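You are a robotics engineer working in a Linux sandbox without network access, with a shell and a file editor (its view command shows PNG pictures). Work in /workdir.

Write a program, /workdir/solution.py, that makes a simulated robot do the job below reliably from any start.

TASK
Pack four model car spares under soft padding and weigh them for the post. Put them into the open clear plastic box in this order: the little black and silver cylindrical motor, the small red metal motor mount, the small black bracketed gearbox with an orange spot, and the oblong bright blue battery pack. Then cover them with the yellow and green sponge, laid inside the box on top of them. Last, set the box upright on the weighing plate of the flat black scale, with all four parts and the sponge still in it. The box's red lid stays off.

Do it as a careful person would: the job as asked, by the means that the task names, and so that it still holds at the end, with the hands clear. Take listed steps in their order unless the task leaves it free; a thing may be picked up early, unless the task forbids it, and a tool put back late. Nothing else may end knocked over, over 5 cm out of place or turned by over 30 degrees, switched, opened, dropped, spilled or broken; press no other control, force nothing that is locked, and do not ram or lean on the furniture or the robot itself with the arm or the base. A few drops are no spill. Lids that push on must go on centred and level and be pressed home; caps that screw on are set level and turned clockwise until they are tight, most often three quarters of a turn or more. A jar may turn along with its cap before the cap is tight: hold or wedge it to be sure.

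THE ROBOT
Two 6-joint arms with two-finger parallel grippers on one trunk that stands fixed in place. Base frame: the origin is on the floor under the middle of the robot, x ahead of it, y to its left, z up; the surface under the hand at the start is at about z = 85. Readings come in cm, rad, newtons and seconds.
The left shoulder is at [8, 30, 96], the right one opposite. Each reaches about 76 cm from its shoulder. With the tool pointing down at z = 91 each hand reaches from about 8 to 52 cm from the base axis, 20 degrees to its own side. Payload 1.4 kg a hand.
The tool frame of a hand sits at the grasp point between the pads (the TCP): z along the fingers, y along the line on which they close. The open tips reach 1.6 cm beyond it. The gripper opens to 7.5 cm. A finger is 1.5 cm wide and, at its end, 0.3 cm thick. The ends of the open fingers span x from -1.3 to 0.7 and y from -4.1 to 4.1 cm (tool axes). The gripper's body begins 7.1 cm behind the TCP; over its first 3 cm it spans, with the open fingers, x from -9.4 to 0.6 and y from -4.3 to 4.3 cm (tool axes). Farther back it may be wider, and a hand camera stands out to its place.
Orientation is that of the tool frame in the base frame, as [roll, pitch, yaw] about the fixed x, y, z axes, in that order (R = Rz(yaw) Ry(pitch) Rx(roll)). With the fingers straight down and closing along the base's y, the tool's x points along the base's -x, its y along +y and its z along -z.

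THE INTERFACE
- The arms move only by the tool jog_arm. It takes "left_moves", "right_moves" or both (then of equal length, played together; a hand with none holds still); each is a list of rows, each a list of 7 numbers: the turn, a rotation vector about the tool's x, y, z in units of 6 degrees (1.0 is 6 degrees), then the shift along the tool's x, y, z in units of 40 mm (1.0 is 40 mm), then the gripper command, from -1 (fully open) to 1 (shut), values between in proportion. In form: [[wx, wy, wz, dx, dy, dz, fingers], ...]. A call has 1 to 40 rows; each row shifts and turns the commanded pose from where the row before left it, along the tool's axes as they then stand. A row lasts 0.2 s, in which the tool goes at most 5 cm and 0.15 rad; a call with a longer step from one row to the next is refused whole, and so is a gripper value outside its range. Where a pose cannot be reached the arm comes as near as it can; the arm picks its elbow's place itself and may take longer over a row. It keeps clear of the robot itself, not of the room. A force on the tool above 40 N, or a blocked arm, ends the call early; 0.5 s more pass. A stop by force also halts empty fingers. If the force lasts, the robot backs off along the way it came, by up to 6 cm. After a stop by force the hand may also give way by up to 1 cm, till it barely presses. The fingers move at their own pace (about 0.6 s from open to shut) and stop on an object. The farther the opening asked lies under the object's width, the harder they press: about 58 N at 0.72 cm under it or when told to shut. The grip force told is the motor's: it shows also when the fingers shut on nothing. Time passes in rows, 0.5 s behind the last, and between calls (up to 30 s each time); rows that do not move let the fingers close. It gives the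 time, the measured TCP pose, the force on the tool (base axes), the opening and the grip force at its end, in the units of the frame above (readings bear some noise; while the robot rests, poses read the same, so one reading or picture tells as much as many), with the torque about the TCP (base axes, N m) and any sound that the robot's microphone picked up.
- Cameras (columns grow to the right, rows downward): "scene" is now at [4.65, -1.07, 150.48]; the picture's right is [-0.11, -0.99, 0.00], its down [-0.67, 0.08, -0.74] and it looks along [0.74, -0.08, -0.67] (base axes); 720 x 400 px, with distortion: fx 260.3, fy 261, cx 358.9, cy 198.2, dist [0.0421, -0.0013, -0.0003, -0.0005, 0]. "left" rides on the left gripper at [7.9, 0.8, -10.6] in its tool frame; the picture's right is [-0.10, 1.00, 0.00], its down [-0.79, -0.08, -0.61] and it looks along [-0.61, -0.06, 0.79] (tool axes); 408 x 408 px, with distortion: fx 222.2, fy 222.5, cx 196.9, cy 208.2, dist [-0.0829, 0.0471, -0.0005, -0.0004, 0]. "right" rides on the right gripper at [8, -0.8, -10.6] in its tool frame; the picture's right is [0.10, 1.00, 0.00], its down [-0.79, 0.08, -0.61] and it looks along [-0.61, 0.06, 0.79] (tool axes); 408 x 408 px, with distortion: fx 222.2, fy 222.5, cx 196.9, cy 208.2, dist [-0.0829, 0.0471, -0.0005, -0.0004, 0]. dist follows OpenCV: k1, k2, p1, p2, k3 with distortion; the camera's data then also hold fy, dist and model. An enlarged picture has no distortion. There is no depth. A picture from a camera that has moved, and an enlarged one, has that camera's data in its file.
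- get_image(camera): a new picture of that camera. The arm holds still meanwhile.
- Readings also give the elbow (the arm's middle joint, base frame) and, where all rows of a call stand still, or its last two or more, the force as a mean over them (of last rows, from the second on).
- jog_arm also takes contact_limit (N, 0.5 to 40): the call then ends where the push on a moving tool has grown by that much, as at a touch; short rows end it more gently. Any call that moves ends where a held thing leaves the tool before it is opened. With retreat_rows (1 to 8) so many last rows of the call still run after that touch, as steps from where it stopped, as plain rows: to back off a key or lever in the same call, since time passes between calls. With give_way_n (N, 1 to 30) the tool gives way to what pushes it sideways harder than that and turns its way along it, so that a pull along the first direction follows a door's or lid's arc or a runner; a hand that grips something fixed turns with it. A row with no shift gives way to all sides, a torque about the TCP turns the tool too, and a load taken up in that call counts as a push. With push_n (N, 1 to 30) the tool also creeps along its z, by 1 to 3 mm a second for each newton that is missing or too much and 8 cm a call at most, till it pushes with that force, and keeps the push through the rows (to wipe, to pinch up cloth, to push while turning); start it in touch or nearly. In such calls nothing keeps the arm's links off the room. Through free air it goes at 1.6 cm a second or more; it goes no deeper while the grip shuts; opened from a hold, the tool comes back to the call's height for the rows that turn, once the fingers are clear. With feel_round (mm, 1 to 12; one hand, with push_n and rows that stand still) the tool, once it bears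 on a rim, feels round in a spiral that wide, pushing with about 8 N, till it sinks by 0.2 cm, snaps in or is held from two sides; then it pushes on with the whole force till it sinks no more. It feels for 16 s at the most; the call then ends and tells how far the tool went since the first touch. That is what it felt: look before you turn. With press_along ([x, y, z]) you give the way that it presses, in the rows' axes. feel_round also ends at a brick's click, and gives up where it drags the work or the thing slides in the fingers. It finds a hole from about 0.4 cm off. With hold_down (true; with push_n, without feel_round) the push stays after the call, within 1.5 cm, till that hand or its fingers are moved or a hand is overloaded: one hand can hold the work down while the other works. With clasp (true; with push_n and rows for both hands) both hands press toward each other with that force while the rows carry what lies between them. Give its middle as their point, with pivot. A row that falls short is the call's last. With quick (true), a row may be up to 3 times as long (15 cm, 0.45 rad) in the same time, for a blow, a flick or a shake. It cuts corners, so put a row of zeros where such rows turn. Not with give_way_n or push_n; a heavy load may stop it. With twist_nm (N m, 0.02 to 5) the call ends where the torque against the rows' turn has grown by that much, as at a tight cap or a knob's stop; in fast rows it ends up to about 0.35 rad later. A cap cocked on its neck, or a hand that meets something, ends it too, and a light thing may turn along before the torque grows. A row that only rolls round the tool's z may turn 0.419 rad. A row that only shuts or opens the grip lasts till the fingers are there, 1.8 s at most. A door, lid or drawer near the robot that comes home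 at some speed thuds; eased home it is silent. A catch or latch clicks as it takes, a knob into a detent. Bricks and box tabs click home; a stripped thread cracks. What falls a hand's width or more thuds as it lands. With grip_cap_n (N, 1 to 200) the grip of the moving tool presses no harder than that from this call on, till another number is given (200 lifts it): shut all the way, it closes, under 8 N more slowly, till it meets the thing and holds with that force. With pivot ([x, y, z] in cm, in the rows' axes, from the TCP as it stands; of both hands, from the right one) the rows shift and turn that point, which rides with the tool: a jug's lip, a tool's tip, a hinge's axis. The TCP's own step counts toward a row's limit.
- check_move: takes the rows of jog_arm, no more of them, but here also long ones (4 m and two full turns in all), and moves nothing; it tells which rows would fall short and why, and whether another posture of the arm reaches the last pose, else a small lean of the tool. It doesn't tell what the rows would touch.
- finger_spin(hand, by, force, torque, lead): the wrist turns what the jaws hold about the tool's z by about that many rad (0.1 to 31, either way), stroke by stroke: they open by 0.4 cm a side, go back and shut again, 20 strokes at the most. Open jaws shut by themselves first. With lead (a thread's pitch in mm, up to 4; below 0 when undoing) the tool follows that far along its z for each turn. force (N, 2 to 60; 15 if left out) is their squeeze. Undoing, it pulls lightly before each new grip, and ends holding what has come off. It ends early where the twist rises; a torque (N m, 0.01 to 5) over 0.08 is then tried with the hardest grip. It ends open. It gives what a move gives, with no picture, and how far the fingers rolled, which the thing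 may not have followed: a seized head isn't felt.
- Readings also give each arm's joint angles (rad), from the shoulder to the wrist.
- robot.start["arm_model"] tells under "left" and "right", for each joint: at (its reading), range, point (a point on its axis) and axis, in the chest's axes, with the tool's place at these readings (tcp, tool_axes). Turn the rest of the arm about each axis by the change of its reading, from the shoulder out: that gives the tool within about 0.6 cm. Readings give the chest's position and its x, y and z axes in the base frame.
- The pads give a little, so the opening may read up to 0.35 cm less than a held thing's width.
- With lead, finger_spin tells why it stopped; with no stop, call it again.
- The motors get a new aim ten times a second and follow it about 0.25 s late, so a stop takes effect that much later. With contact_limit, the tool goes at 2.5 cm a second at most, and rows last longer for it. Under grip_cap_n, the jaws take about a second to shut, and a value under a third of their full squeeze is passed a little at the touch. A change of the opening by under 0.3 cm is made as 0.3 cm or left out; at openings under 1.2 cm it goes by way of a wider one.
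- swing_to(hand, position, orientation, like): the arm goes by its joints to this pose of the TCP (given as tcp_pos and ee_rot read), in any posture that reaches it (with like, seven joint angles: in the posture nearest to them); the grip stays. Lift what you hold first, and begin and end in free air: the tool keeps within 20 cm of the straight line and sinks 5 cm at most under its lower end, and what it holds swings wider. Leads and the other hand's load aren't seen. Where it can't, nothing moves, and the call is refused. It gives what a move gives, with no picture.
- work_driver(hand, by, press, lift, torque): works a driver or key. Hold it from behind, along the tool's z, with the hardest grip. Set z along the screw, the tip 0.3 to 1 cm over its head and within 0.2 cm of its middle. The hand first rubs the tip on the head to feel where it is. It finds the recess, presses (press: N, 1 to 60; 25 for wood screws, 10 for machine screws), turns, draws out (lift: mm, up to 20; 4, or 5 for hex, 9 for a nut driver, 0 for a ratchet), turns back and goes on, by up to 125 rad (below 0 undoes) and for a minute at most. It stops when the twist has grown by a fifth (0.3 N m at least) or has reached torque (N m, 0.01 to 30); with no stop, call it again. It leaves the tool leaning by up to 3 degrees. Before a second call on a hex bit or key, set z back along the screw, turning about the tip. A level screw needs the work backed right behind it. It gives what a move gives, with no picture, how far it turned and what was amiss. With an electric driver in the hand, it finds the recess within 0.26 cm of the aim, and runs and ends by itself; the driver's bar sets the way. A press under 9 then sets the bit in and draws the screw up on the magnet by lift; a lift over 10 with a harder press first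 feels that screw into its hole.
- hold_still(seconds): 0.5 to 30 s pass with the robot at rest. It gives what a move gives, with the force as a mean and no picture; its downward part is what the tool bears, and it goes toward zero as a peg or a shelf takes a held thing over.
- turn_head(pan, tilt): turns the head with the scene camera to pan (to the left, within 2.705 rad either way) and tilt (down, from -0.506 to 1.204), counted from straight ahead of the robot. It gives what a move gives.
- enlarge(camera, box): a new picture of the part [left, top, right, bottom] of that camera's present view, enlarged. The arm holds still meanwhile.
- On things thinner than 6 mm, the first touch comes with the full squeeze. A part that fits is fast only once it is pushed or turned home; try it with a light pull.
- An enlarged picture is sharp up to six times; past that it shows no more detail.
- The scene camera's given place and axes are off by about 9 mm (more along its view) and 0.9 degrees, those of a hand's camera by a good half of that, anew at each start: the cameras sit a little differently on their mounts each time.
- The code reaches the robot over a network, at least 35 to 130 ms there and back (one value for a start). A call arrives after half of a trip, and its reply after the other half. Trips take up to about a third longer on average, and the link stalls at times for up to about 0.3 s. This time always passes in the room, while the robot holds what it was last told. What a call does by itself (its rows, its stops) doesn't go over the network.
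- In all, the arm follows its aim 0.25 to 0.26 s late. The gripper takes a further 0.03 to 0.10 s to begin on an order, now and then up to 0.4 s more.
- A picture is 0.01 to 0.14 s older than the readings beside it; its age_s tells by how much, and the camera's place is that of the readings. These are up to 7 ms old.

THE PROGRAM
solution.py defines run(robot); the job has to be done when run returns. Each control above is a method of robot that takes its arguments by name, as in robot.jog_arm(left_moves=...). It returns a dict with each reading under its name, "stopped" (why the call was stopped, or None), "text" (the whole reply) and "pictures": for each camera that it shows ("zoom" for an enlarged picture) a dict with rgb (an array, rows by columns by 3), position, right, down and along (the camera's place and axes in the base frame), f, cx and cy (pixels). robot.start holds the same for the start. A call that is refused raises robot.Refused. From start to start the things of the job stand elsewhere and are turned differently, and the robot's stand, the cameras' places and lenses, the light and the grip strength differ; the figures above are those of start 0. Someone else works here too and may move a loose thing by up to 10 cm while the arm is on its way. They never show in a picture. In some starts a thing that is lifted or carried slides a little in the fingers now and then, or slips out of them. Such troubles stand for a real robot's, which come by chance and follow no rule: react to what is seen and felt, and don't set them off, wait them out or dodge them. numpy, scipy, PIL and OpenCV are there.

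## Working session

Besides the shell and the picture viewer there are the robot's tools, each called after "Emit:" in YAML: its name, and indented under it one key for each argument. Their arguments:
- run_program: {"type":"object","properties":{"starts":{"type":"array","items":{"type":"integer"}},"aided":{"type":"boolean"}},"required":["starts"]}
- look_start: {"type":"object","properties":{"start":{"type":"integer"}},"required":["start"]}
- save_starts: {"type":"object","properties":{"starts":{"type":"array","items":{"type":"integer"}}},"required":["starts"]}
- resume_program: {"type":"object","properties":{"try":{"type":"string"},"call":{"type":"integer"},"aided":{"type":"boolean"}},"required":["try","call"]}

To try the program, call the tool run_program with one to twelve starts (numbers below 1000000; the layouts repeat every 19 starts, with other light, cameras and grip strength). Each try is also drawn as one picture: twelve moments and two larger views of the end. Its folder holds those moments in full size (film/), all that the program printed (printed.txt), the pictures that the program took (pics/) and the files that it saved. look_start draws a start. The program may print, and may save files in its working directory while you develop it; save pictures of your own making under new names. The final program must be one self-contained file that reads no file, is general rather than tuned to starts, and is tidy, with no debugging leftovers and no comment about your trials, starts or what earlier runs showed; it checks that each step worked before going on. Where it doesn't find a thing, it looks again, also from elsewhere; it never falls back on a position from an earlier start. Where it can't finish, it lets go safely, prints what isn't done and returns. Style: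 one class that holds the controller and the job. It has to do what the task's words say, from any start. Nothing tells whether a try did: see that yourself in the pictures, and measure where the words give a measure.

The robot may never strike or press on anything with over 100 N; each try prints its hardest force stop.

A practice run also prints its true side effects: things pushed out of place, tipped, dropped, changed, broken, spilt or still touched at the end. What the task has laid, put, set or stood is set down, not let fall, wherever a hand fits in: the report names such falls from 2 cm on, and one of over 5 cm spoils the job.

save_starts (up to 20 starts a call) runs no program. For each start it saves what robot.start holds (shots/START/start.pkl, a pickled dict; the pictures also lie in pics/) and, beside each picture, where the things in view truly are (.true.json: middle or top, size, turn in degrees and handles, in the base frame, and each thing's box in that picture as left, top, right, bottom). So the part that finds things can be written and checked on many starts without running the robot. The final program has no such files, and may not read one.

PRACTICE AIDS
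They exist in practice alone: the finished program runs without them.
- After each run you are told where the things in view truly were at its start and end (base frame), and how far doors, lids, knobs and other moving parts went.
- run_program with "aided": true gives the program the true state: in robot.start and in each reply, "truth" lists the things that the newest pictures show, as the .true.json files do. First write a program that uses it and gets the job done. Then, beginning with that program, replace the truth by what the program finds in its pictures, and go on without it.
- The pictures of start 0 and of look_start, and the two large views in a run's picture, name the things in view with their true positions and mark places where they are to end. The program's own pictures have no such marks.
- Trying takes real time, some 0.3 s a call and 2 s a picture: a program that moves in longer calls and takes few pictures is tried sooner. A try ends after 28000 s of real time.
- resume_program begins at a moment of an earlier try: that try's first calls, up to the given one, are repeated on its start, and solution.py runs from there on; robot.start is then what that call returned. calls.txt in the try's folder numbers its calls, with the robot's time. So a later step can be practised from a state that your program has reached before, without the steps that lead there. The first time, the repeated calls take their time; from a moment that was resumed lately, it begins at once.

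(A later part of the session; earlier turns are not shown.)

```bash
cd /workdir/dev; cat p4_job.py; cat p9_dev.py
```

```text
# ------------------------------------------------------------------------------------ the packer

CHART_LOW, CHART_HIGH = np.array([28.0, -58.0]), np.array([92.0, 50.0])
WORK_MIDDLE = np.array([55.0, -2.0, TABLE])
CHART_TILES = [[x, y, TABLE] for x, y in ((46, 20), (68, 22), (46, -24), (68, -26), (56, -2))]
SEARCH_PLACES = [[x, y, TABLE] for x, y in ((50, 16), (52, -22), (64, 20), (66, -18), (44, 34), (60, 0))]
PRESS_DEPTH, TRIES = 2.0, 7
READING_DOUBT, POSTURE_DOUBT = np.array([0.08] * 3 + [1.0] * 3), np.array([0.006] * 3 + [0.5, 0.5, 0.2])
STILL_SCORE = {"box": 0.33, "sponge": 0.5, **dict.fromkeys(PARTS, 0.33)}
GRIP_FORCE = {"sponge": 8.0, "box": 200.0, **dict.fromkeys(PARTS, 25.0)}


def raised(pose, rise):
    return pose + [0, 0, rise, 0, 0, 0]


def mounted(view, pose):
    """A view given in the tool's frame, in the base frame."""
    axes = tool_axes(pose)
    return changed(view, eye=pose[:3] + axes @ view.eye, axes=axes @ view.axes)


class Packer:
    """Moves the arms, keeps track of the things, and does the job step by step."""

    def __init__(self, robot):
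        self.robot, self.state = robot, dict(robot.start)
        self.hands = [Record(name=name, side=side, shoulder=SHOULDER * [1, side, 1], shift=np.zeros(3),
                             twist=np.zeros(3), lens=np.zeros(3), opening=FULL_OPENING, load=None)
                      for name, side in SIDES.items()]
        self.head, self.head_fix, self.chart, self.table = None, np.zeros(6), None, None
        self.things, self.packed = {}, {}

    # ---- moving

    def call(self, control, **arguments):
        reply = getattr(self.robot, control)(**arguments)
        self.state.update(reply)
        return reply

    def reading(self, hand):
        return (np.array(self.state[hand.name + "_tcp_pos"], float),
                Rotation.from_euler("xyz", self.state[hand.name + "_ee_rot"]).as_matrix())

    def pose(self, hand):
        """Where the tool truly is, as far as its camera has shown."""
        position, axes = self.reading(hand)
        return tool_pose(position + hand.shift, skew(hand, position, axes) @ axes)

    def jog(self, hand, steps, **limits):
        """Plays rows of six numbers with the hand's opening, and tells whether they ran to their end."""
        rows = [[*map(float, step), 1 - 2 * hand.opening / FULL_OPENING] for step in steps]
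        return all(not self.call("jog_arm", **{hand.name + "_moves": rows[first:first + 40]}, **limits)["stopped"]
                   for first in range(0, len(rows), 40))

    def move(self, hand, goal, pace=3.0, **limits):
        """Goes to a pose at about this many cm a row, easing in and out."""
        start = self.pose(hand)
        way = route(hand, start, goal, np.linspace(0, 1, 9))
        turns = Rotation.from_matrix(tool_axes(way))
        length = np.maximum(np.linalg.norm(np.diff(way[:, :3], axis=0), axis=1),
                            34 * (turns[:-1].inv() * turns[1:]).magnitude()).max() * 8
        times = np.linspace(0, 1, int(length / pace) + 2)
        position, axes = as_read(hand, route(hand, start, goal, times - 0.07 * np.sin(2 * np.pi * times)))
        turns = Rotation.from_matrix(axes)
        steps = np.c_[(turns[:-1].inv() * turns[1:]).as_rotvec() / rad(6),
                      turns[:-1].inv().apply(np.diff(position, axis=0)) / 4]
        return self.jog(hand, steps, **limits)

    def miss(self, hand, goal):
        """How far the tool is from a pose, in cm; a tenth of a rad counts as half a cm."""
        error = self.pose(hand) - goal
        return max(np.linalg.norm(error[:3]), 5 * np.abs(wrap(error[3:])).max())

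    def settle_at(self, hand, goal, tolerance, pace=1.0, **limits):
        """Moves to a pose and makes up for what the soft joints fall short by."""
        for _ in range(3):
            if not self.move(hand, goal, pace, **limits):
                return False
            if self.miss(hand, goal) < tolerance:
                break
        return True

    def withdraw(self, hand, goal, pace):
        """Goes up to a pose. The shoulder starts alone: it lags, and the wrist would dip the fingers meanwhile."""
        start = self.pose(hand)
        for _ in range(3):
            self.move(hand, shrugged(hand, self.pose(hand), 2.0), 1.0)
            if self.pose(hand)[2] > start[2] + 0.3:
                break
        self.settle_at(hand, goal, 0.8, pace)

    def above(self, hand, pose, z):
        """The pose raised to this height, tilted and drawn in as far as the arm needs for that."""
        inward, tilt = combinations(np.arange(0, 25, 0.5), rad([0, 5, -5, 10, -10]))
        poses = np.tile(raised(pose, max(z - pose[2], 0)), (len(tilt), 1))
        poses[:, :2] -= np.outer(inward, [np.cos(bearing(hand, pose)), np.sin(bearing(hand, pose))])
        poses[:, 4] += tilt
        return poses[np.argmin(inward + 12 * np.abs(tilt) + 100 * (joint_room(hand, poses) < 0.03))]

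    def travel(self, hand, goal, z=TRAVEL_Z, pace=3.0):
        """Goes to a pose by way of a height that clears the things on the table."""
        for pose in (self.above(hand, self.pose(hand), z), self.above(hand, goal, z), goal):
            if self.miss(hand, pose) > 0.6 and not self.move(hand, pose, pace):
                return False
        return True

    def park(self, hand):
        """Takes the hand out to its side, clear of the table and of the head's view."""
        hand.opening = FULL_OPENING
        self.travel(hand, np.array([22, hand.side * 55, 101, hand.side * rad(57), rad(10), 0]))

    def set_fingers(self, hand, opening, **limits):
        hand.opening = opening
        self.jog(hand, np.zeros((4, 6)), **limits)

    def width(self, hand):
        return self.state[hand.name + "_grip_width"]

    # ---- seeing

    def zoom(self, point, half):
        """The head's enlarged view round a point; half is half its height in the camera's own pixels."""
        half = np.array([1.8 * half, half])
        size = np.array(self.head.seen.shape[::-1])
        middle = np.clip(project(nudged(self.head, self.head_fix, self.head.eye), np.array(point)), half, size - half)
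        reply = self.robot.enlarge(camera="scene", box=[int(v) for v in np.r_[middle - half, middle + half]])
        return nudged(make_view(reply["pictures"]["zoom"]), self.head_fix, self.head.eye)

    def hand_view(self, hand):
        """A new picture of the hand's camera, in the tool's frame, without the fingers and their load."""
        view = make_view(self.robot.get_image(camera=hand.name)["pictures"][hand.name])
        position, axes = self.reading(hand)
        view = changed(view, eye=axes.T @ (view.eye - position) + hand.lens, axes=axes.T @ view.axes)
        edges = finger_edges(self.width(hand), np.array(FINGER_Z))
        pieces = [finger[:, k:k + 2].reshape(-1, 3) for finger in edges for k in range(len(FINGER_Z) - 1)]
        if hand.load and hand.load.name != "box":
            pieces.append(hand.load.corners)
        return changed(view, seen=(~grown(paint(view, pieces), 4)).astype(np.float32))

    def look(self, hand):
        """Corrects the hand's pose by the table's grain, and gives its camera's view."""
        view, pose = self.hand_view(hand), self.pose(hand)
        match = register(self.chart, mounted(view, pose), pose[:3], POSTURE_DOUBT, 14)
        if match and np.linalg.norm(hand.shift + match.nudge[3:]) < 2.5:
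            self.correct(hand, self.reading(hand), turn(match.nudge[:3]) @ tool_axes(pose), pose[:3] + match.nudge[3:])
        return mounted(view, self.pose(hand))

    @staticmethod
    def correct(hand, reading, true_axes, true_position):
        position, axes = reading
        hand.shift = true_position - position
        hand.twist = np.linalg.solve(wrist(hand, position, axes)[2], Rotation.from_matrix(true_axes @ axes.T).as_rotvec())

    def make_chart(self, tiles):
        self.chart = stitch(tiles, CHART_LOW, CHART_HIGH, GRAIN_PER_CM)
        self.chart.pattern = grain(self.chart, self.chart.grid)[0]
        self.table = read_colours(self.chart).table

    def vantages(self, hand):
        """Poses from which the hand sees much bare table, best first and well apart."""
        swing, out = combinations(rad(np.arange(-55, 56, 5)), np.arange(38, 57, 3))
        spots = hand.shoulder[:2] + out[:, None] * np.c_[np.cos(swing), np.sin(swing)]
        poses = np.c_[spots, np.full(len(out), TRAVEL_Z), swing, rad(np.clip(1.8 * (out - 36), 5, 35)), 0 * out]
        bare = blur(bare_table(self.chart), 5 * GRAIN_PER_CM)
        scores = sample(self.chart, bare, np.insert(spots, 2, TABLE, axis=1)[None])[0] - 0.004 * out
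        free = (joint_room(hand, poses) > 0.03) & (distance("clutter", self.things["clutter"], poses[:, :3] * [1, 1, 0]) > 5)
        chosen = []
        for pose in poses[free][np.argsort(-scores[free])]:
            if all(np.linalg.norm(pose[:2] - other[:2]) > 12 for other in chosen):
                chosen.append(pose)
        return chosen

    def calibrate(self, hand):
        """Finds the hand camera's place on the hand, and matches two of its views with the chart."""
        sightings = []
        for pose in self.vantages(hand)[:5]:
            self.travel(hand, pose)
            view, reading = self.hand_view(hand), self.reading(hand)
            shift = camera_shift([view])
            hand.lens = hand.lens + shift
            view = mounted(changed(view, eye=view.eye + shift), tool_pose(*reading))
            match = register(self.chart, view, reading[0], READING_DOUBT, 30)
            if match:
                sightings.append(changed(match, view=view, tcp=reading[0], hand=hand, reading=reading))
            if len(sightings) == 2:
                break
        self.park(hand)
        if not sightings:
            raise RuntimeError(f"the {hand.name} hand's camera does not recognise the table")
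        return sightings

    def set_up(self):
        """Clears the head's view, charts the table, and brings the three cameras into agreement."""
        for hand in self.hands:
            self.park(hand)
        self.call("turn_head", pan=0.0, tilt=0.9)
        self.head = make_view(self.robot.get_image(camera="scene")["pictures"]["scene"])
        tiles = [self.zoom(point, 50) for point in CHART_TILES] + [self.zoom(WORK_MIDDLE, 100)]
        self.make_chart(tiles)
        self.things = self.recognise(tiles, {}, None)
        sightings = [sighting for hand in self.hands for sighting in self.calibrate(hand)]
        self.head_fix, *nudges = head_nudge(self.head, sightings)
        for sighting, nudge in zip(sightings, nudges):
            position, axes = sighting.reading
            self.correct(sighting.hand, sighting.reading, turn(nudge[:3]) @ axes, position + nudge[3:])
        self.make_chart([nudged(tile, self.head_fix, self.head.eye) for tile in tiles])
        self.survey()

    def find_box(self, views):
        """The box on the table or on the scale, or None; its x axis keeps its direction from look to look."""
        old = self.things.get("box", Record(at=WORK_MIDDLE, yaw=rad(-90)))
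        box = fit_box(views, old.at, 1.5, old.yaw + rad([-4, 0, 4]))
        if box.score < 0.6:
            box = fit_box(views, WORK_MIDDLE, 32, old.yaw + rad(np.arange(-88, 91, 4)))
        if box.score < 0.4:
            return None
        on_scale = "scale" in self.things and distance("scale", self.things["scale"], box.at * [1, 1, 0]) < 0
        level, height = TABLE + on_scale * SHAPES["scale"].size[2], SHAPES["box"].size[2]
        near = cast(views[0].eye, box.at + height * UP - views[0].eye, level + height) - height * UP
        return fit_box(views, near, 1.0, box.yaw + rad([-2, 0, 2]))

    def recognise(self, views, things, close_view):
        """Adds to the known things those that these views show on the table, and maps what else is there."""
        view, things = read_colours(stitch(views, CHART_LOW, CHART_HIGH, 8), self.table), dict(things)
        for name, find in (("box", lambda visible: self.find_box(views)),
                           ("scale", lambda visible: find_scale(view, visible, self.things.get("scale"))),
                           ("sponge", lambda visible: find_sponge(view, visible))):
            if name not in things and name not in self.packed:
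                thing = find(view.known & ~covered(view, things))
                things.update({name: thing} if thing else {})
        visible = view.known & (~covered(view, things) | view.blue | view.vivid)
        spots = [spot for spot in spot_parts(view, visible)
                 if "box" not in things or beside(to_local(things["box"], spot.at), 15, 8, RIM_CORNER) > 0]
        if close_view:
            wanted = [name for name in PARTS if name not in things and name not in self.packed]
            things.update(self.name_parts(spots, wanted, things, close_view))
        for spot in spots:
            visible &= np.linalg.norm(view.grid - spot.at, axis=-1) > 3
        return {"clutter": clutter_map(view, visible), **things}

    def survey(self):
        """Finds what lies on the table in the head's view."""
        self.things = self.recognise([self.zoom(WORK_MIDDLE, 100)], {}, lambda spot: self.zoom(spot.at, 25))

    def search(self, name):
        """Looks for a thing with the hands' cameras, first where the box hides the table from the head."""
        places = np.array(SEARCH_PLACES, float)
        if "box" in self.things:
            over_rim = to_world(self.things["box"], [[along, 0, 11] for along in (-5, 5)])
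            places = np.vstack([cast(self.head.eye, over_rim - self.head.eye, TABLE), places])
        for place in places:
            patch = place + prism(3, 3, 0, 2)[:20]
            best = min((viewpoint(hand, patch, self.things) for hand in self.hands), key=lambda option: option.cost)
            if best.cost < WORST_COST:
                self.travel(best.hand, best.pose)
                view = self.look(best.hand)
                self.things = self.recognise([view], self.things, lambda spot: view)
                self.park(best.hand)
            if name in self.things:
                return
        raise RuntimeError(f"the {name} is not to be seen")

    def name_parts(self, spots, wanted, things, close_view):
        """Tells by close views which of the small things is which of the wanted parts."""
        fits = {}
        for index, spot in enumerate(spots):
            names = [name for name in spot.names if name in wanted]
            known = [name for name in names if name in self.things and np.linalg.norm(self.things[name].at - spot.at) < 0.8]
            if known and known[0] != wanted[0]:
                fits[index, known[0]] = self.things[known[0]]
            elif names:
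                views, yaws = [close_view(spot)], rad(np.arange(0, 360, 10))
                fits.update({(index, name): fit_small(views, self.table, things, name, spot.at, yaws) for name in names})
        merits = {key: fit.score + {"motor": 2, "gearbox": -2}.get(key[1], 0) * (fit.shine - 0.15)
< truncated lines 276-298 >
....linalg.norm(laid.box.at - box.at) < 1.5:
            thing = laid
        if thing:
            self.packed[name] = thing
        return bool(thing)

    # ---- handling

    def refit(self, view, name):
        """The thing as this view shows it, if it is still at its last known place."""
        old = self.things[name]
        if name == "box":
            new = fit_box([view], old.at, 1.5, [old.yaw])
        else:
            new = fit_small([view], self.table, self.things, name, old.at, [old.yaw])
        still = new.score > STILL_SCORE[name] and np.abs(new.at - old.at).max() < 1.5
        return changed(old, at=new.at) if still else None

    def vantage(self, hand, name, hover):
        """The pose over a thing, or one near it if the hand's camera could not see the thing well from there."""
        length, width, height = SHAPES[name].size
        top = to_world(self.things[name], np.insert(outline(length / 2, width / 2, width / 3), 2, height, axis=1))
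        return viewpoint(hand, top, self.things, hover).pose

    def descend(self, hand, pose, rises):
        """Goes down to a pose in stages, gently. Tells whether the hand got there."""
        for rise in rises:
            if not self.settle_at(hand, backed(pose, rise), 0.22 if rise == rises[-1] else 0.45, contact_limit=18):
                break
        return self.miss(hand, pose) < 0.6

    def holds(self, hand):
        least = {"box": 0.1, "sponge": 1.5}.get(hand.load.name, 0.6)
        return self.width(hand) > least

    def pick(self, name, plan):
        """Takes the thing up, and tells whether the hand holds it."""
        hand, old, rise = plan.hand, self.things[name], PICK_RISE[name]
        vantage = self.vantage(hand, name, backed(plan.pose, rise))
        hand.opening = FULL_OPENING if name == "box" else plan.opening
        if not self.travel(hand, vantage):
            return False
        new = self.refit(self.look(hand), name)
        if new is None:
            return False
        self.things[name], hand.opening = new, plan.opening
        pose = carried(plan.pose, old, new)
        if self.miss(hand, backed(pose, rise)) > 2.5:
            self.travel(hand, backed(pose, rise), TABLE + 11)
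            self.look(hand)
        if self.descend(hand, pose, (2.8, 1.4, 0)):
            self.set_fingers(hand, 0.0, grip_cap_n=GRIP_FORCE[name])
            hand.load = load_of(name, new, self.pose(hand), plan.width)
            if self.holds(hand):
                self.withdraw(hand, backed(pose, rise), 1.0 if name == "box" else 1.5)
                if self.holds(hand):
                    return True
        hand.load = None
        self.set_fingers(hand, plan.opening)
        self.withdraw(hand, backed(pose, rise), 2.0)
        return False

    def aim_at_box(self, hand):
        """Carries the load over the box. Gives the pose for setting it down there, or None."""
        name, start, confirmed = hand.load.name, self.pose(hand), False
        for _ in range(TRIES):
            old, place = self.things["box"], set_down(hand, hand.load, self.things, self.packed)
            if place is None:
                return None
            self.carry(hand, self.vantage(hand, "box", backed(place.pose, PLACE_RISE[name])))
            if not self.holds(hand):
                return None
            new = self.refit(self.look(hand), "box") or confirmed and old
            if new:
                self.things["box"] = new
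                pose = carried(place.pose, old, new)
                self.carry(hand, backed(pose, PLACE_RISE[name]))
                return pose
            self.carry(hand, start)
            new = self.find_box([self.zoom(WORK_MIDDLE, 100)])
            if new is None:
                return None
            self.things["box"], confirmed = new, np.linalg.norm(new.at - old.at) < 1
        return None

    def aim_at_scale(self, hand):
        """Carries the box over the scale. Gives the pose for setting it down there, or None."""
        scale, place = self.things["scale"], set_down(hand, hand.load, self.things, self.packed)
        if place is None:
            return None
        self.carry(hand, backed(place.pose, PLACE_RISE["box"]))
        view = stitch([self.zoom(scale.at, 60)], scale.at[:2] - 18, scale.at[:2] + 18, 8)
        bare = grown(bare_table(view), -1) & grown(silhouette(view, "scale", scale), -1.4 * view.per_cm)
        return None if bare.sum() > 6 * view.per_cm ** 2 else place.pose

    def carry(self, hand, goal):
        """Takes the load to a pose without letting it sink under the higher of the way's two ends."""
        if hand.load.name == "box":
            self.settle_at(hand, goal, 0.8, 1.3)
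        elif self.miss(hand, goal) > 0.8:
            self.travel(hand, goal, max(goal[2], self.pose(hand)[2] - 0.5), 2.2)

    def release(self, hand, pose):
        """Lets go and draws the fingers out. If they have wedged in the box, lets go again from higher up."""
        name, opening = hand.load.name, release_opening(hand.load)
        hand.load = None
        for rise in (0, 1.2, 2.4):
            self.set_fingers(hand, opening)
            self.withdraw(hand, backed(pose, max(PLACE_RISE[name], 4.5)), 1.2)
            self.set_fingers(hand, FULL_OPENING)
            if self.width(hand) > FULL_OPENING - 0.25:
                return
            self.descend(hand, pose, (rise,))
            self.set_fingers(hand, opening - 0.7)
            self.settle_at(hand, backed(pose, rise + 1.2), 0.4)

    def put(self, hand):
        """Sets the load down at its place, or back where it was. Gives its pose in the box's frame, or None."""
        load = hand.load
        pose = self.aim_at_scale(hand) if load.name == "box" else self.aim_at_box(hand)
        if pose is None or not self.holds(hand):
            self.put_aside(hand, load.source)
            return None
        self.descend(hand, pose, (-0.2,) if load.name == "box" else (3.0, 1.4, 0))
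        box, corners, held = self.things["box"], tool_points(self.pose(hand), load.corners), self.holds(hand)
        self.release(hand, pose)
        foot_place = np.r_[corners.mean(0)[:2], corners[:, 2].min()]
        return Record(at=to_local(box, foot_place), yaw=pose[3] + load.yaw - box.yaw, box=box) if held else None

    def put_aside(self, hand, pose):
        """Sets the load down on the table."""
        if self.holds(hand):
            self.carry(hand, backed(pose, PICK_RISE[hand.load.name]))
            self.descend(hand, pose, (1.4, 0))
            self.release(hand, pose)
        hand.load = None

    def fetch_box(self):
        """Stands the box where both hands reach into it. Tells whether there was such a place."""
        plan = plan_transfer(self.hands, "box", self.things, self.packed, set_nearer)
        if plan:
            if self.pick("box", plan):
                place = set_nearer(plan.hand, plan.hand.load, self.things, self.packed) or plan.place
                self.put_aside(plan.hand, place.pose)
            self.park(plan.hand)
        return bool(plan)

    def draw_nearer(self, name):
        """Presses the fingertips on a thing that cannot be gripped where it lies, and slides it to a better place."""
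        plan = plan_drag(self.hands, name, self.things)
        if plan is None:
            raise RuntimeError(f"the {name} is out of reach")
        hand, hover = plan.hand, backed(plan.pose, DRAG_RISE)
        self.travel(hand, self.vantage(hand, name, hover))
        self.look(hand)
        hand.opening = plan.opening
        if self.travel(hand, hover, TABLE + 11) and self.settle_at(hand, raised(plan.pose, 1.2), 0.3):
            self.move(hand, raised(plan.pose, -PRESS_DEPTH), 0.8)
            self.move(hand, np.r_[plan.end[:2], self.pose(hand)[2], plan.end[3:]], 0.8)
        self.withdraw(hand, backed(self.pose(hand), DRAG_RISE), 1.5)
        self.park(hand)

    def transfer(self, name):
        """Brings a thing to its place, trying again till the head sees it there."""
        laid, fetched = None, False
        for _ in range(TRIES):
            if self.is_placed(name, laid):
                return
            for needed in ("box", "scale" if name == "box" else name):
                if needed not in self.things:
                    self.search(needed)
            plan, laid = plan_transfer(self.hands, name, self.things, self.packed), None
            if plan:
                laid = self.put(plan.hand) if self.pick(name, plan) else None
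                self.park(plan.hand)
            elif name == "box":
                raise RuntimeError("there is no way to take the box to the scale")
            elif not fetched and grasp_options(self.hands, name, self.things, self.packed) and self.fetch_box():
                fetched = True
            else:
                self.draw_nearer(name)
            self.survey()
        if not self.is_placed(name, laid):
            raise RuntimeError(f"the {name} could not be brought to its place")

    def let_go(self):
        """Puts back what a hand still holds, and takes the hands clear."""
        for hand in self.hands:
            if hand.load:
                self.put_aside(hand, hand.load.source)
            self.park(hand)

    def run(self):
        steps = [*PARTS, "sponge", "box"]
        try:
            self.set_up()
            while steps:
                self.transfer(steps[0])
                steps.pop(0)
            if not self.is_placed("sponge"):
                print("Not done: the box is on the scale, but the sponge is not seen lying in it.")
        except (RuntimeError, self.robot.Refused) as trouble:
            print(f"Not done: {', '.join(steps)} ({trouble}).")
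            self.let_go()


def run(robot):
    Packer(robot).run()


# ======== development logging (not part of the final program)
import pickle, time, traceback
np.set_printoptions(suppress=True, precision=2, linewidth=200)
_LOG = open('dev.log', 'w'); _PICS = []; _P = [None]; _TRUTH = {}
_NAMES = {'motor': 'brushless motor', 'mount': 'motor mount', 'gearbox': 'small bracketed gearbox', 'battery': 'small battery pack', 'sponge': 'sponge', 'box': 'food box', 'scale': 'scale'}
def _log(*a):
    print('%6.1f' % _P[0].state.get('time', 0), *a, file=_LOG, flush=True)
def _fmt(x):
    if isinstance(x, Record):
        if hasattr(x, 'at'): return '(%.2f,%.2f,%.1f y%.0f s%.2f%s)' % (*x.at, np.degrees(x.yaw), getattr(x, 'score', 0), ' sh%.2f' % x.shine if hasattr(x, 'shine') else '')
        if hasattr(x, 'side'): return x.name
        if hasattr(x, 'pose'): return '<cost %.1f %s %s>' % (x.cost, _fmt(x.pose), _fmt(getattr(x, 'hand', '')))
        if hasattr(x, 'rays'): return '<n%d rot %s shift %s>' % (len(x.rays), np.degrees(x.nudge[:3]), x.nudge[3:])
        if hasattr(x, 'logs'): return 'view'
        return 'rec'
    if isinstance(x, np.ndarray) and x.shape == (6,): return '[%.2f %.2f %.2f | %.0f %.0f %.0f]' % (*x[:3], *np.degrees(x[3:]))
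    if isinstance(x, np.ndarray) and x.size > 8: return 'arr'
    if isinstance(x, dict): return ' '.join(f'{k}:{_fmt(v)}' for k, v in x.items() if k != 'clutter')
    if isinstance(x, (list, tuple)): return '[' + ','.join(_fmt(v) for v in x) + ']'
    if isinstance(x, float): return '%.2f' % x
    return str(x)
def _wrap_fn(name, args=()):
    f = globals().get(name)
    if f is None: return
    def g(*a, **k):
        t = time.process_time(); r = f(*a, **k)
        _log('   ', name, *[_fmt(a[i]) for i in args], '->', _fmt(r), '%.1fs' % (time.process_time() - t)); return r
    globals()[name] = g
for _n, _a in (('register', ()), ('fit_box', (2,)), ('fit_small', (3,)), ('find_packed', (2,)), ('find_cover', ()), ('plan_transfer', (1,)), ('camera_shift', ()), ('find_scale', ()), ('find_sponge', ()), ('viewpoint', ()), ('plan_drag', (1,))): _wrap_fn(_n, _a)
_mv = make_view
def make_view(p):
    v = _mv(p); v.picture = p; return v
def _keep(tag, v):
    p = _P[0]
    _PICS.append(dict(tag=tag, time=p.state.get('time'), picture=v.picture, eye=v.eye, axes=v.axes, seen=np.packbits(v.seen > 0), table=p.table,
                      things={k: t for k, t in p.things.items() if k != 'clutter'}, packed=dict(p.packed), truth=dict(_TRUTH), step=getattr(p, '_step', None)))
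    _log('    pic', len(_PICS) - 1, tag)
def _wrap(name, before=False, after=None):
    f = getattr(Packer, name, None)
    if f is None: return
    def g(self, *a, **k):
        _P[0] = self
        if name == 'transfer': self._step = a[0]
        if before: _log(name.upper(), *[_fmt(x) for x in a])
        r = f(self, *a, **k)
        if after: after(self, r, *a, **k)
        elif before: _log(name, '->', _fmt(r))
        return r
    setattr(Packer, name, g)
def _after_move(self, r, hand, goal, *a, **k):
    p = self.pose(hand); e = p - goal; e[3:] = wrap(e[3:])
    _log('  move', hand.name[0], _fmt(goal), 'err', e[:3], np.degrees(e[3:]).round(1), 'w%.2f' % self.width(hand), 'F', np.round(self.state[hand.name + '_wrist_force']), self.state['stopped'] or '',
         *[l for l in self.state['text'].split('\n') if 'reach' in l or 'ound' in l or 'heard' in l])
def _after_call(self, r, *a, **k):
    for t in r.get('truth') or []: _TRUTH[t['name']] = t
def _truth():
    return ' '.join('%s(%.2f,%.2f,%.2f y%.0f)' % (k[:3], *_TRUTH[n]['centre'], _TRUTH[n].get('yaw', 0)) for k, n in _NAMES.items() if n in _TRUTH and 'centre' in _TRUTH[n])
for _n in ('transfer', 'pick', 'put', 'park', 'descend', 'draw_nearer', 'search', 'is_placed', 'let_go', 'put_aside', 'fetch_box', 'release', 'aim_at_box', 'aim_at_scale'): _wrap(_n, True)
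_wrap('move', after=_after_move)
_wrap('set_fingers', after=lambda s, r, h, o, **k: _log('  fingers', o, k, '-> w%.2f' % s.width(h), 'grip', s.state[h.name + '_gripper_force'], 'pose', _fmt(s.pose(h)), 'F', np.round(s.state[h.name + '_wrist_force']), s.state['stopped'] or ''))
_wrap('zoom', after=lambda s, r, p, h: _keep('zoom%d' % h, r))
_wrap('look', after=lambda s, r, h: (_keep('look' + h.name[0] + ('H' if h.load else ''), r), _log('    bias', h.shift, np.degrees(h.twist), _truth())))
_wrap('refit', after=lambda s, r, v, n: _log('    refit', n, 'OK' if r else 'MOVED'))
_wrap('survey', after=lambda s, r, *a: _log('  survey', _fmt(s.things), '\n        truth', _truth()))
_wrap('set_up', after=lambda s, r: _log('head', np.degrees(s.head_fix[:3]), s.head_fix[3:], [(h.lens, h.shift, np.degrees(h.twist)) for h in s.hands]))
class _Spy:
    def __init__(s, r): s._r = r
    def __getattr__(s, n):
        f = getattr(s._r, n)
        if n in ('get_image', 'enlarge'):
            def g(**k):
                r = f(**k)
                for t in r.get('truth') or []: _TRUTH[t['name']] = t
                return r
            return g
        return f
def run(robot):
    p = Packer(_Spy(robot)); _P[0] = p
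    try: p.run()
    except Exception: _log(traceback.format_exc()); print(traceback.format_exc()[-600:])
    finally: pickle.dump(_PICS, open('pics.pkl', 'wb')); _log('END cpu %.0f' % time.process_time())
```

```bash
cd /workdir/dev; sed -n 272,302p p4_job.py; cat lg.sh; cat ed.py; cat showpics.py
```

```text
            elif names:
                views, yaws = [close_view(spot)], rad(np.arange(0, 360, 10))
                fits.update({(index, name): fit_small(views, self.table, things, name, spot.at, yaws) for name in names})
        merits = {key: fit.score + {"motor": 2, "gearbox": -2}.get(key[1], 0) * (fit.shine - 0.15)
                  for key, fit in fits.items() if fit.score > 0.4}
        parts, used = {}, set()
        for index, name in sorted(merits, key=merits.get, reverse=True):
            if name not in parts and index not in used:
                parts[name] = fits[index, name]
                used.add(index)
        return parts

    def is_placed(self, name, laid=None):
        """Tells whether the head sees the thing where it belongs, and notes what is packed.

        A part that is hidden by the rim counts as packed if it was laid there and the box has stayed."""
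        box = self.things.get("box")
        if name == "box":
            scale = self.things.get("scale")
            return bool(box and scale and np.linalg.norm(to_local(scale, box.at)[:2] - [PLATE_OFFSET, 0]) < 2.2)
        if name in self.things or not box:
            return False
        views = [self.zoom(box.at + 2 * UP, 36)]
        others = {key: placed(box, self.packed[key]) if key in self.packed else self.things[key]
                  for key in PARTS if key in {**self.packed, **self.things}}
        thing = find_cover(views, box) if name == "sponge" else find_packed(views, box, name, others)
        if not thing and name in PARTS and laid and np.linalg.norm(laid.box.at - box.at) < 1.5:
            thing = laid
        if thing:
            self.packed[name] = thing
        return bool(thing)
#!/bin/bash
# usage: lg.sh run from to [m]  (m: with moves)
f=$(ls /workdir/runs/$1*/dev.log | head -1)
awk -v a=$2 -v b=$3 '{t=$1+0; if ($1 ~ /^[0-9.]+$/) k=(t>=a && t<=b); if (k) print}' $f | grep -vE "park ->|PARK|transfer ->|descend -> True|DESCEND|release ->|^ *truth" | { if [ -z "$4" ]; then grep -vE " move [lr] .*\] *$"; else cat; fi; } | sed -E 's/ [0-9.]+s$//; s/(bias \[[^]]*\] \[[^]]*\]).*/\1/; s/,85\.0 / /g; s/ +/ /g' | cut -c1-${W:-170}
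def sub(fn,*pairs):
    s=open('/workdir/dev/'+fn).read()
    for a,b in zip(pairs[::2],pairs[1::2]):
        assert s.count(a)==1,(s.count(a),a)
        s=s.replace(a,b)
    open('/workdir/dev/'+fn,'w').write(s)
def between(fn,a,b,new):
    s=open('/workdir/dev/'+fn).read(); assert s.count(a)==1,(s.count(a),a); i=s.index(a); j=s.index(b,i+1) if b else len(s)
    open('/workdir/dev/'+fn,'w').write(s[:i]+new+s[j:])
import pickle,sys,glob,numpy as np,cv2
from viz import mont
def load(run): return pickle.load(open(glob.glob(f'/workdir/runs/{run}*/pics.pkl')[0],'rb'))
if __name__=='__main__':
    P=load(sys.argv[1]); sel=sys.argv[2]; cols=int(sys.argv[3]); sc=float(sys.argv[4])
    idx=[int(a) for a in sel.split(',')] if sel[0].isdigit() else [i for i,p in enumerate(P) if p['tag'].startswith(sel)]
    mont([P[i]['picture']['rgb'] for i in idx],cols,sys.argv[5] if len(sys.argv)>5 else '/tmp/a.png',sc,[f"{i} {P[i]['tag']} {P[i]['step']}" for i in idx])
```

Emit:
run_program:
  starts: [52,48]
  aided: true

```text
start 52: the program ran to its end; ended at 467 s after 257 calls; force stops 0; side effects: none; picture: runs/012_start52/film.png
truly, at the start (base frame, cm): brushless motor middle [43.3, 12.7, 85.8], turned 22.0 degrees; food box middle [54.7, -9.1, 88.0], turned -53.0 degrees; motor mount middle [53.9, 22.7, 85.5], turned -35.0 degrees; small bracketed gearbox middle [47.1, 8.3, 85.6], turned 28.0 degrees; small battery pack middle [47.7, 16.3, 85.5], turned -166.0 degrees; sponge middle [76.7, -24.9, 86.6]; scale pan top [66.6, 3.0, 86.8], turned 135.0 degrees; pickup body shell middle [69.6, 35.0, 88.8], turned -45.0 degrees; scale tare button middle [70.1, 14.2, 86.9], slid to -0.0 (shut 0.0, open 0.2); scale middle [67.9, 4.2, 85.9], turned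 135.0 degrees
truly, at the end (base frame, cm): food box middle [66.4, 3.0, 89.8], turned -65.0 degrees; motor mount middle [64.8, 3.4, 87.7], turned -148.0 degrees; small battery pack middle [67.2, -0.1, 87.7], turned 100.0 degrees; sponge middle [65.8, 3.9, 90.1]; scale pan top [66.6, 3.0, 86.8], turned 135.0 degrees
truly, parts that move: scale tare button slides from 0 (shut) to 2 (open) mm: -0 at the start, -0 to -0 on the way, -0 at the end; throttle stick turns from 0 (shut) to 25 (open) degrees: 0 at the start, 0 to 0 on the way, 0 at the end; radio power switch slides from 0 (shut) to 10 (open) mm: 0 at the start, 0 to 0 on the way, 0 at the end; front right wheel turns from 0 (shut) to 360 (open) degrees: -0 at the start, -0 to -0 on the way, -0 at the end; steering tie rod turns from 0 (shut) to 30 (open) degrees: -0 at the start, -0 to -0 on the way, -0 at the end; steering stick turns from 0 (shut) to 25 (open) degrees: -0 at the start, -0 to -0 on the way, -0 at the end

start 48: the program ran to its end; ended at 415 s after 225 calls; force stops 0; side effects: none; picture: runs/012_start48/film.png
truly, at the start (base frame, cm): brushless motor middle [39.8, 10.4, 85.8], turned 44.0 degrees; food box middle [51.7, -6.3, 88.0], turned -48.0 degrees; motor mount middle [59.8, 17.5, 85.5], turned 120.0 degrees; small bracketed gearbox middle [50.7, 7.8, 85.6], turned -45.0 degrees; small battery pack middle [51.6, 23.2, 85.5], turned 117.0 degrees; sponge middle [74.7, -18.0, 86.6]; scale pan top [66.6, 3.0, 86.8], turned 135.0 degrees; pickup body shell middle [69.6, 35.0, 88.8], turned -45.0 degrees; scale middle [67.9, 4.2, 85.9], turned 135.0 degrees
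truly, at the end (base frame, cm): brushless motor middle [66.6, 5.9, 88.0], turned 41.0 degrees; food box middle [66.5, 2.6, 89.8], turned -54.0 degrees; motor mount middle [64.0, 3.3, 87.7], turned 20.0 degrees; small bracketed gearbox middle [66.6, 3.2, 87.8], turned 27.0 degrees; small battery pack middle [67.9, -1.0, 87.7], turned 108.0 degrees; sponge middle [66.5, 2.5, 90.1]
truly, parts that move: scale tare button slides from 0 (shut) to 2 (open) mm: -0 at the start, -0 to -0 on the way, -0 at the end; throttle stick turns from 0 (shut) to 25 (open) degrees: 0 at the start, 0 to 0 on the way, 0 at the end; radio power switch slides from 0 (shut) to 10 (open) mm: 0 at the start, 0 to 0 on the way, 0 at the end; steering stick turns from 0 (shut) to 25 (open) degrees: -0 at the start, -0 to -0 on the way, -0 at the end; front right wheel turns from 0 (shut) to 360 (open) degrees: -0 at the start, -0 to -0 on the way, -0 at the end
```

View /workdir/runs/012_start52/film.png

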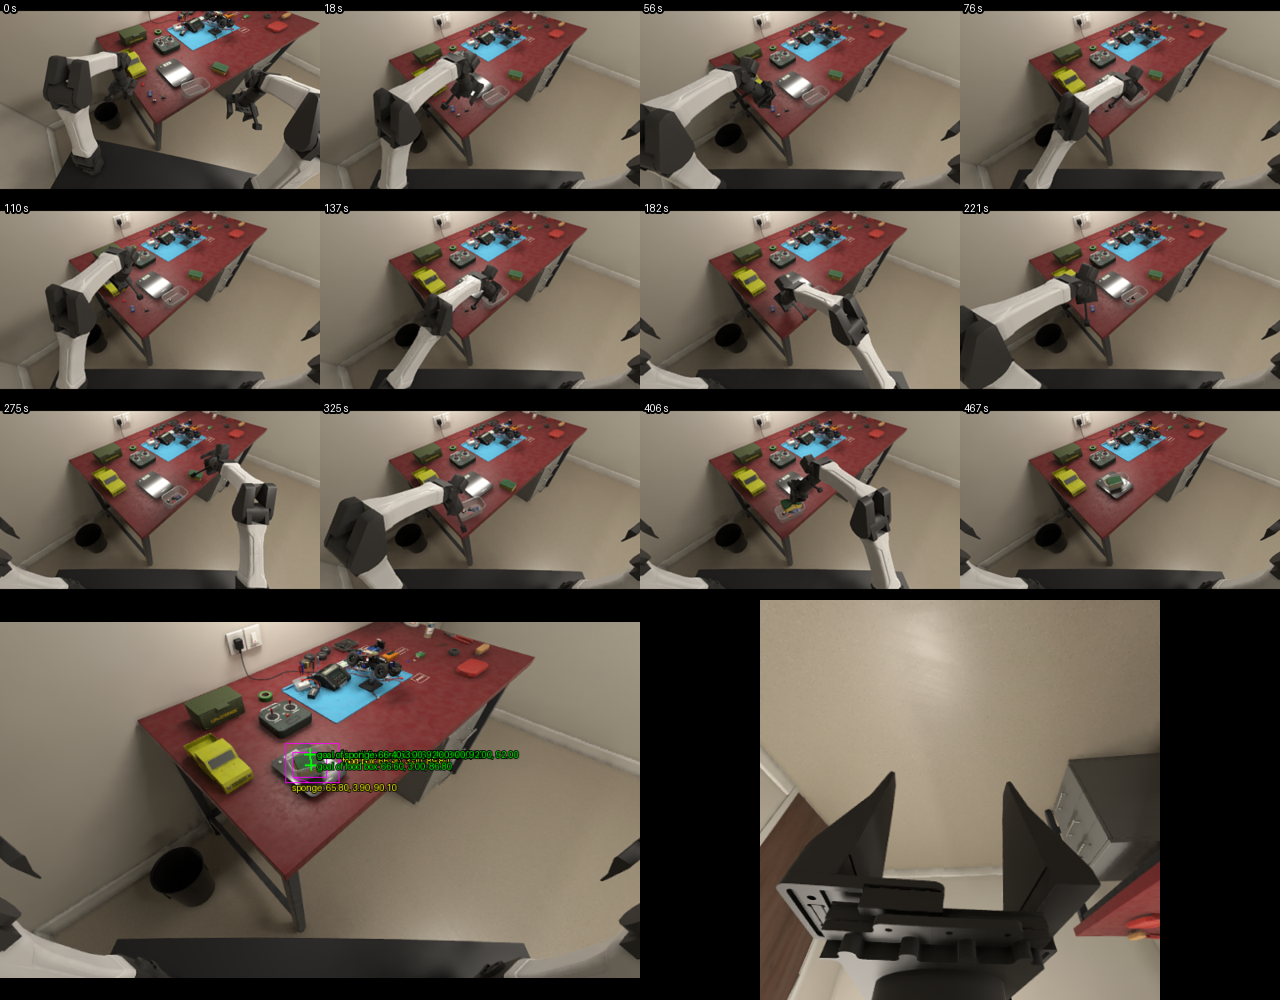

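```bash
cd /workdir/dev; cat ../runs/012_start52/printed.txt; ./lg.sh 012_start52 50 500 | grep -vE "register|bias|pic |viewpoint|fit_box|find_scale|find_sponge|fit_small" | head -120
```

```text
 57.5 refit motor OK
 65.6 fingers 0.0 {'grip_cap_n': 25.0} -> w1.52 grip 22.6 pose [43.06 13.21 86.60 | -67 35 -0] F [-1. 0. 2.] 
 68.3 pick -> True
 68.3 PUT left
 68.3 AIM_AT_BOX left
 73.0 refit box OK
 73.0 aim_at_box -> [54.13 -5.72 87.33 | -53 35 12]
 80.6 RELEASE left [54.13 -5.72 87.33 | -53 35 12]
 82.2 fingers 2.1 {} -> w2.11 grip 0.1 pose [54.35 -5.81 87.29 | -53 35 12] F [-6. 4. 0.] 
 88.0 fingers 7.5 {} -> w7.47 grip 0.1 pose [51.97 -4.08 94.79 | -53 34 12] F [ 1. -2. -1.] 
 88.0 put -> (-2.23,1.33,0.8 y89 s0.00)
 95.8 survey box:(54.54,-8.66 y-50 s0.66) scale:(67.75,4.49 y46 s0.91) sponge:(76.58,-24.46 y68 s0.92) battery:(47.94,15.99 y12 s0.94 sh0.28) gearbox:(47.03,8.42 y138 s0.
 95.8 IS_PLACED motor (-2.23,1.33,0.8 y89 s0.00)
 95.8 find_packed motor -> (-5.86,-1.41,0.4 y39 s0.59)
 95.8 is_placed -> True
 95.8 TRANSFER mount
 95.8 IS_PLACED mount None
 95.8 is_placed -> False
 95.8 plan_transfer mount -> <cost 3.4 [53.37 21.66 86.75 | 53 35 0] left>
 95.8 PICK mount <cost 3.4 [53.37 21.66 86.75 | 53 35 0] left>
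 111.0 refit mount OK
 119.3 fingers 0.0 {'grip_cap_n': 25.0} -> w1.33 grip 23.8 pose [53.60 21.71 86.57 | 52 35 0] F [ 0. -1. 1.] 
 122.2 pick -> True
 122.2 PUT left
 122.2 AIM_AT_BOX left
 130.7 refit box OK
 131.7 aim_at_box -> [52.68 -8.10 87.31 | -40 35 -12]
 138.3 RELEASE left [52.68 -8.10 87.31 | -40 35 -12]
 139.9 fingers 1.9 {} -> w1.94 grip 0.1 pose [52.81 -8.43 87.60 | -40 35 -12] F [-1. 0. 2.] 
 145.9 fingers 7.5 {} -> w7.50 grip 0.1 pose [51.23 -6.16 94.75 | -40 35 -12] F [ 0. -1. -0.] 
 145.9 put -> (-1.62,-0.81,0.9 y-80 s0.00)
 154.6 survey box:(54.61,-8.66 y-50 s0.66) scale:(67.75,4.49 y46 s0.91) sponge:(76.58,-24.47 y68 s0.92) battery:(47.94,15.99 y12 s0.94 sh0.28) gearbox:(47.03,8.42 y138 s0
 154.6 IS_PLACED mount (-1.62,-0.81,0.9 y-80 s0.00)
 154.6 find_packed mount -> (-0.64,-0.77,0.4 y-73 s0.63)
 154.6 is_placed -> True
 154.6 TRANSFER gearbox
 154.6 IS_PLACED gearbox None
 154.6 is_placed -> False
 154.6 plan_transfer gearbox -> <cost 2.9 [46.58 7.94 86.79 | 408 30 0] right>
 154.6 PICK gearbox <cost 2.9 [46.58 7.94 86.79 | 408 30 0] right>
 173.4 refit gearbox OK
 182.2 fingers 0.0 {'grip_cap_n': 25.0} -> w2.00 grip 20.5 pose [46.66 7.96 86.73 | 47 30 0] F [-3. -3. -0.] 
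 185.2 pick -> True
 185.2 PUT right
 185.2 AIM_AT_BOX right
 189.6 refit box OK
 189.6 aim_at_box -> [55.42 -7.74 87.28 | 40 30 0]
 197.8 RELEASE right [55.42 -7.74 87.28 | 40 30 0]
 199.3 fingers 2.8 {} -> w2.80 grip 0.2 pose [55.53 -7.73 87.15 | 40 31 0] F [-4. -1. 2.] 
 205.1 fingers 7.5 {} -> w7.47 grip 0.0 pose [53.65 -8.89 94.91 | 40 31 0] F [4. 3. 1.] 
 205.1 put -> (-0.22,1.85,0.5 y180 s0.00)
 211.6 survey box:(54.75,-8.30 y-50 s0.70) scale:(67.75,4.49 y46 s0.91) sponge:(76.70,-24.46 y69 s0.92) battery:(47.94,15.99 y12 s0.94 sh0.28) 
 211.6 IS_PLACED gearbox (-0.22,1.85,0.5 y180 s0.00)
 211.6 find_packed gearbox -> (0.71,1.84,0.4 y66 s0.77)
 211.6 is_placed -> True
 211.6 TRANSFER battery
 211.6 IS_PLACED battery None
 211.6 is_placed -> False
 211.6 plan_transfer battery -> <cost 5.7 [47.10 15.80 86.70 | 372 40 0] left>
 211.6 PICK battery <cost 5.7 [47.10 15.80 86.70 | 372 40 0] left>
 221.5 refit battery OK
 229.7 fingers 0.0 {'grip_cap_n': 25.0} -> w2.21 grip 21.9 pose [47.28 15.80 86.64 | 12 40 0] F [-0. 0. 2.] 
 232.6 pick -> True
 232.6 PUT left
 232.6 AIM_AT_BOX left
 240.8 refit box OK
 243.6 aim_at_box -> [56.26 -10.42 87.48 | 290 47 12]
 251.4 RELEASE left [56.26 -10.42 87.48 | 290 47 12]
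 253.1 fingers 2.8 {} -> w2.82 grip 0.0 pose [56.42 -10.56 87.67 | -71 47 12] F [-6. 5. -1.] 
 258.8 fingers 7.5 {} -> w7.49 grip 0.1 pose [54.28 -8.16 95.45 | -71 48 13] F [ 6. -4. 0.] 
 258.8 put -> (3.65,-0.43,0.7 y340 s0.00)
 267.1 survey box:(54.54,-8.52 y-48 s0.70) scale:(67.75,4.49 y46 s0.91) sponge:(76.45,-24.47 y66 s0.92) 
 267.1 IS_PLACED battery (3.65,-0.43,0.7 y340 s0.00)
 267.1 find_packed battery -> (3.50,-0.01,0.4 y176 s0.84)
 267.1 is_placed -> True
 267.1 TRANSFER sponge
 267.1 IS_PLACED sponge None
 267.1 is_placed -> False
 267.1 plan_transfer sponge -> None
 267.1 DRAW_NEARER sponge
 267.1 plan_drag sponge -> <cost 7.1 [76.07 -26.24 89.18 | -79 26 56] right>
 297.2 draw_nearer -> None
 297.2 survey box:(48.68,-2.55 y-60 s0.65) scale:(67.75,4.37 y46 s0.92) sponge:(66.60,-18.04 y57 s0.93) 
 297.2 IS_PLACED sponge None
 297.2 is_placed -> False
 297.2 plan_transfer sponge -> None
 297.2 FETCH_BOX
 297.2 plan_transfer box -> <cost 2.6 [44.49 3.91 90.37 | 32 25 -5] left>
 297.2 PICK box <cost 2.6 [44.49 3.91 90.37 | 32 25 -5] left>
 308.4 refit box OK
 318.1 fingers 0.0 {'grip_cap_n': 200.0} -> w0.67 grip 58.4 pose [44.52 3.65 90.30 | 32 25 -5] F [ 0. -1. 1.] 
 321.6 pick -> True
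 321.6 PUT_ASIDE left [40.34 11.84 90.30 | 32 25 -5]
 328.7 RELEASE left [40.34 11.84 90.30 | 32 25 -5]
 330.3 fingers 2.0 {} -> w1.95 grip 0.0 pose [40.54 11.71 90.31 | 33 25 -6] F [ 1. -1. 2.] 
 334.4 fingers 7.5 {} -> w7.50 grip 0.0 pose [39.13 11.76 94.68 | 32 25 -5] F [ 0. -1. -3.] 
 334.4 put_aside -> None
 339.5 fetch_box -> True
 339.5 survey box:(44.82,5.50 y-60 s0.68) scale:(67.62,4.37 y46 s0.92) sponge:(66.60,-18.03 y57 s0.93) 
 339.5 IS_PLACED sponge None
 339.5 is_placed -> False
 339.5 plan_transfer sponge -> <cost 7.8 [66.73 -17.56 88.77 | 417 50 -6] right>
 339.5 PICK sponge <cost 7.8 [66.73 -17.56 88.77 | 417 50 -6] right>
 346.5 refit sponge OK
 359.4 fingers 0.0 {'grip_cap_n': 8.0} -> w0.13 grip 24.7 pose [66.86 -17.45 89.12 | 57 51 -6] F [5. 0. 2.] 
 361.1 fingers 7.5 {} -> w7.49 grip 0.0 pose [66.85 -17.39 88.93 | 58 51 -6] F [-3. 0. -0.] 
 363.6 pick -> False
 369.8 survey box:(44.82,5.50 y-60 s0.67) scale:(67.62,4.37 y46 s0.93) sponge:(70.73,-21.16 y47 s0.93) 
 369.8 IS_PLACED sponge None
 369.8 is_placed -> False
 369.8 plan_transfer sponge -> <cost 8.8 [69.86 -21.87 88.66 | 406 55 -6] right>
 369.8 PICK sponge <cost 8.8 [69.86 -21.87 88.66 | 406 55 -6] right>
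 375.8 refit sponge OK
 390.3 fingers 0.0 {'grip_cap_n': 8.0} -> w3.06 grip 5.0 pose [69.91 -22.01 89.03 | 47 56 -6] F [-2. 0. 1.] 
 394.5 pick -> True
 394.5 PUT right
 394.5 AIM_AT_BOX right
 400.4 refit box OK
 406.0 aim_at_box -> [44.42 5.58 92.31 | 120 51 -11]
 410.8 RELEASE right [44.42 5.58 92.31 | 120 51 -11]
```

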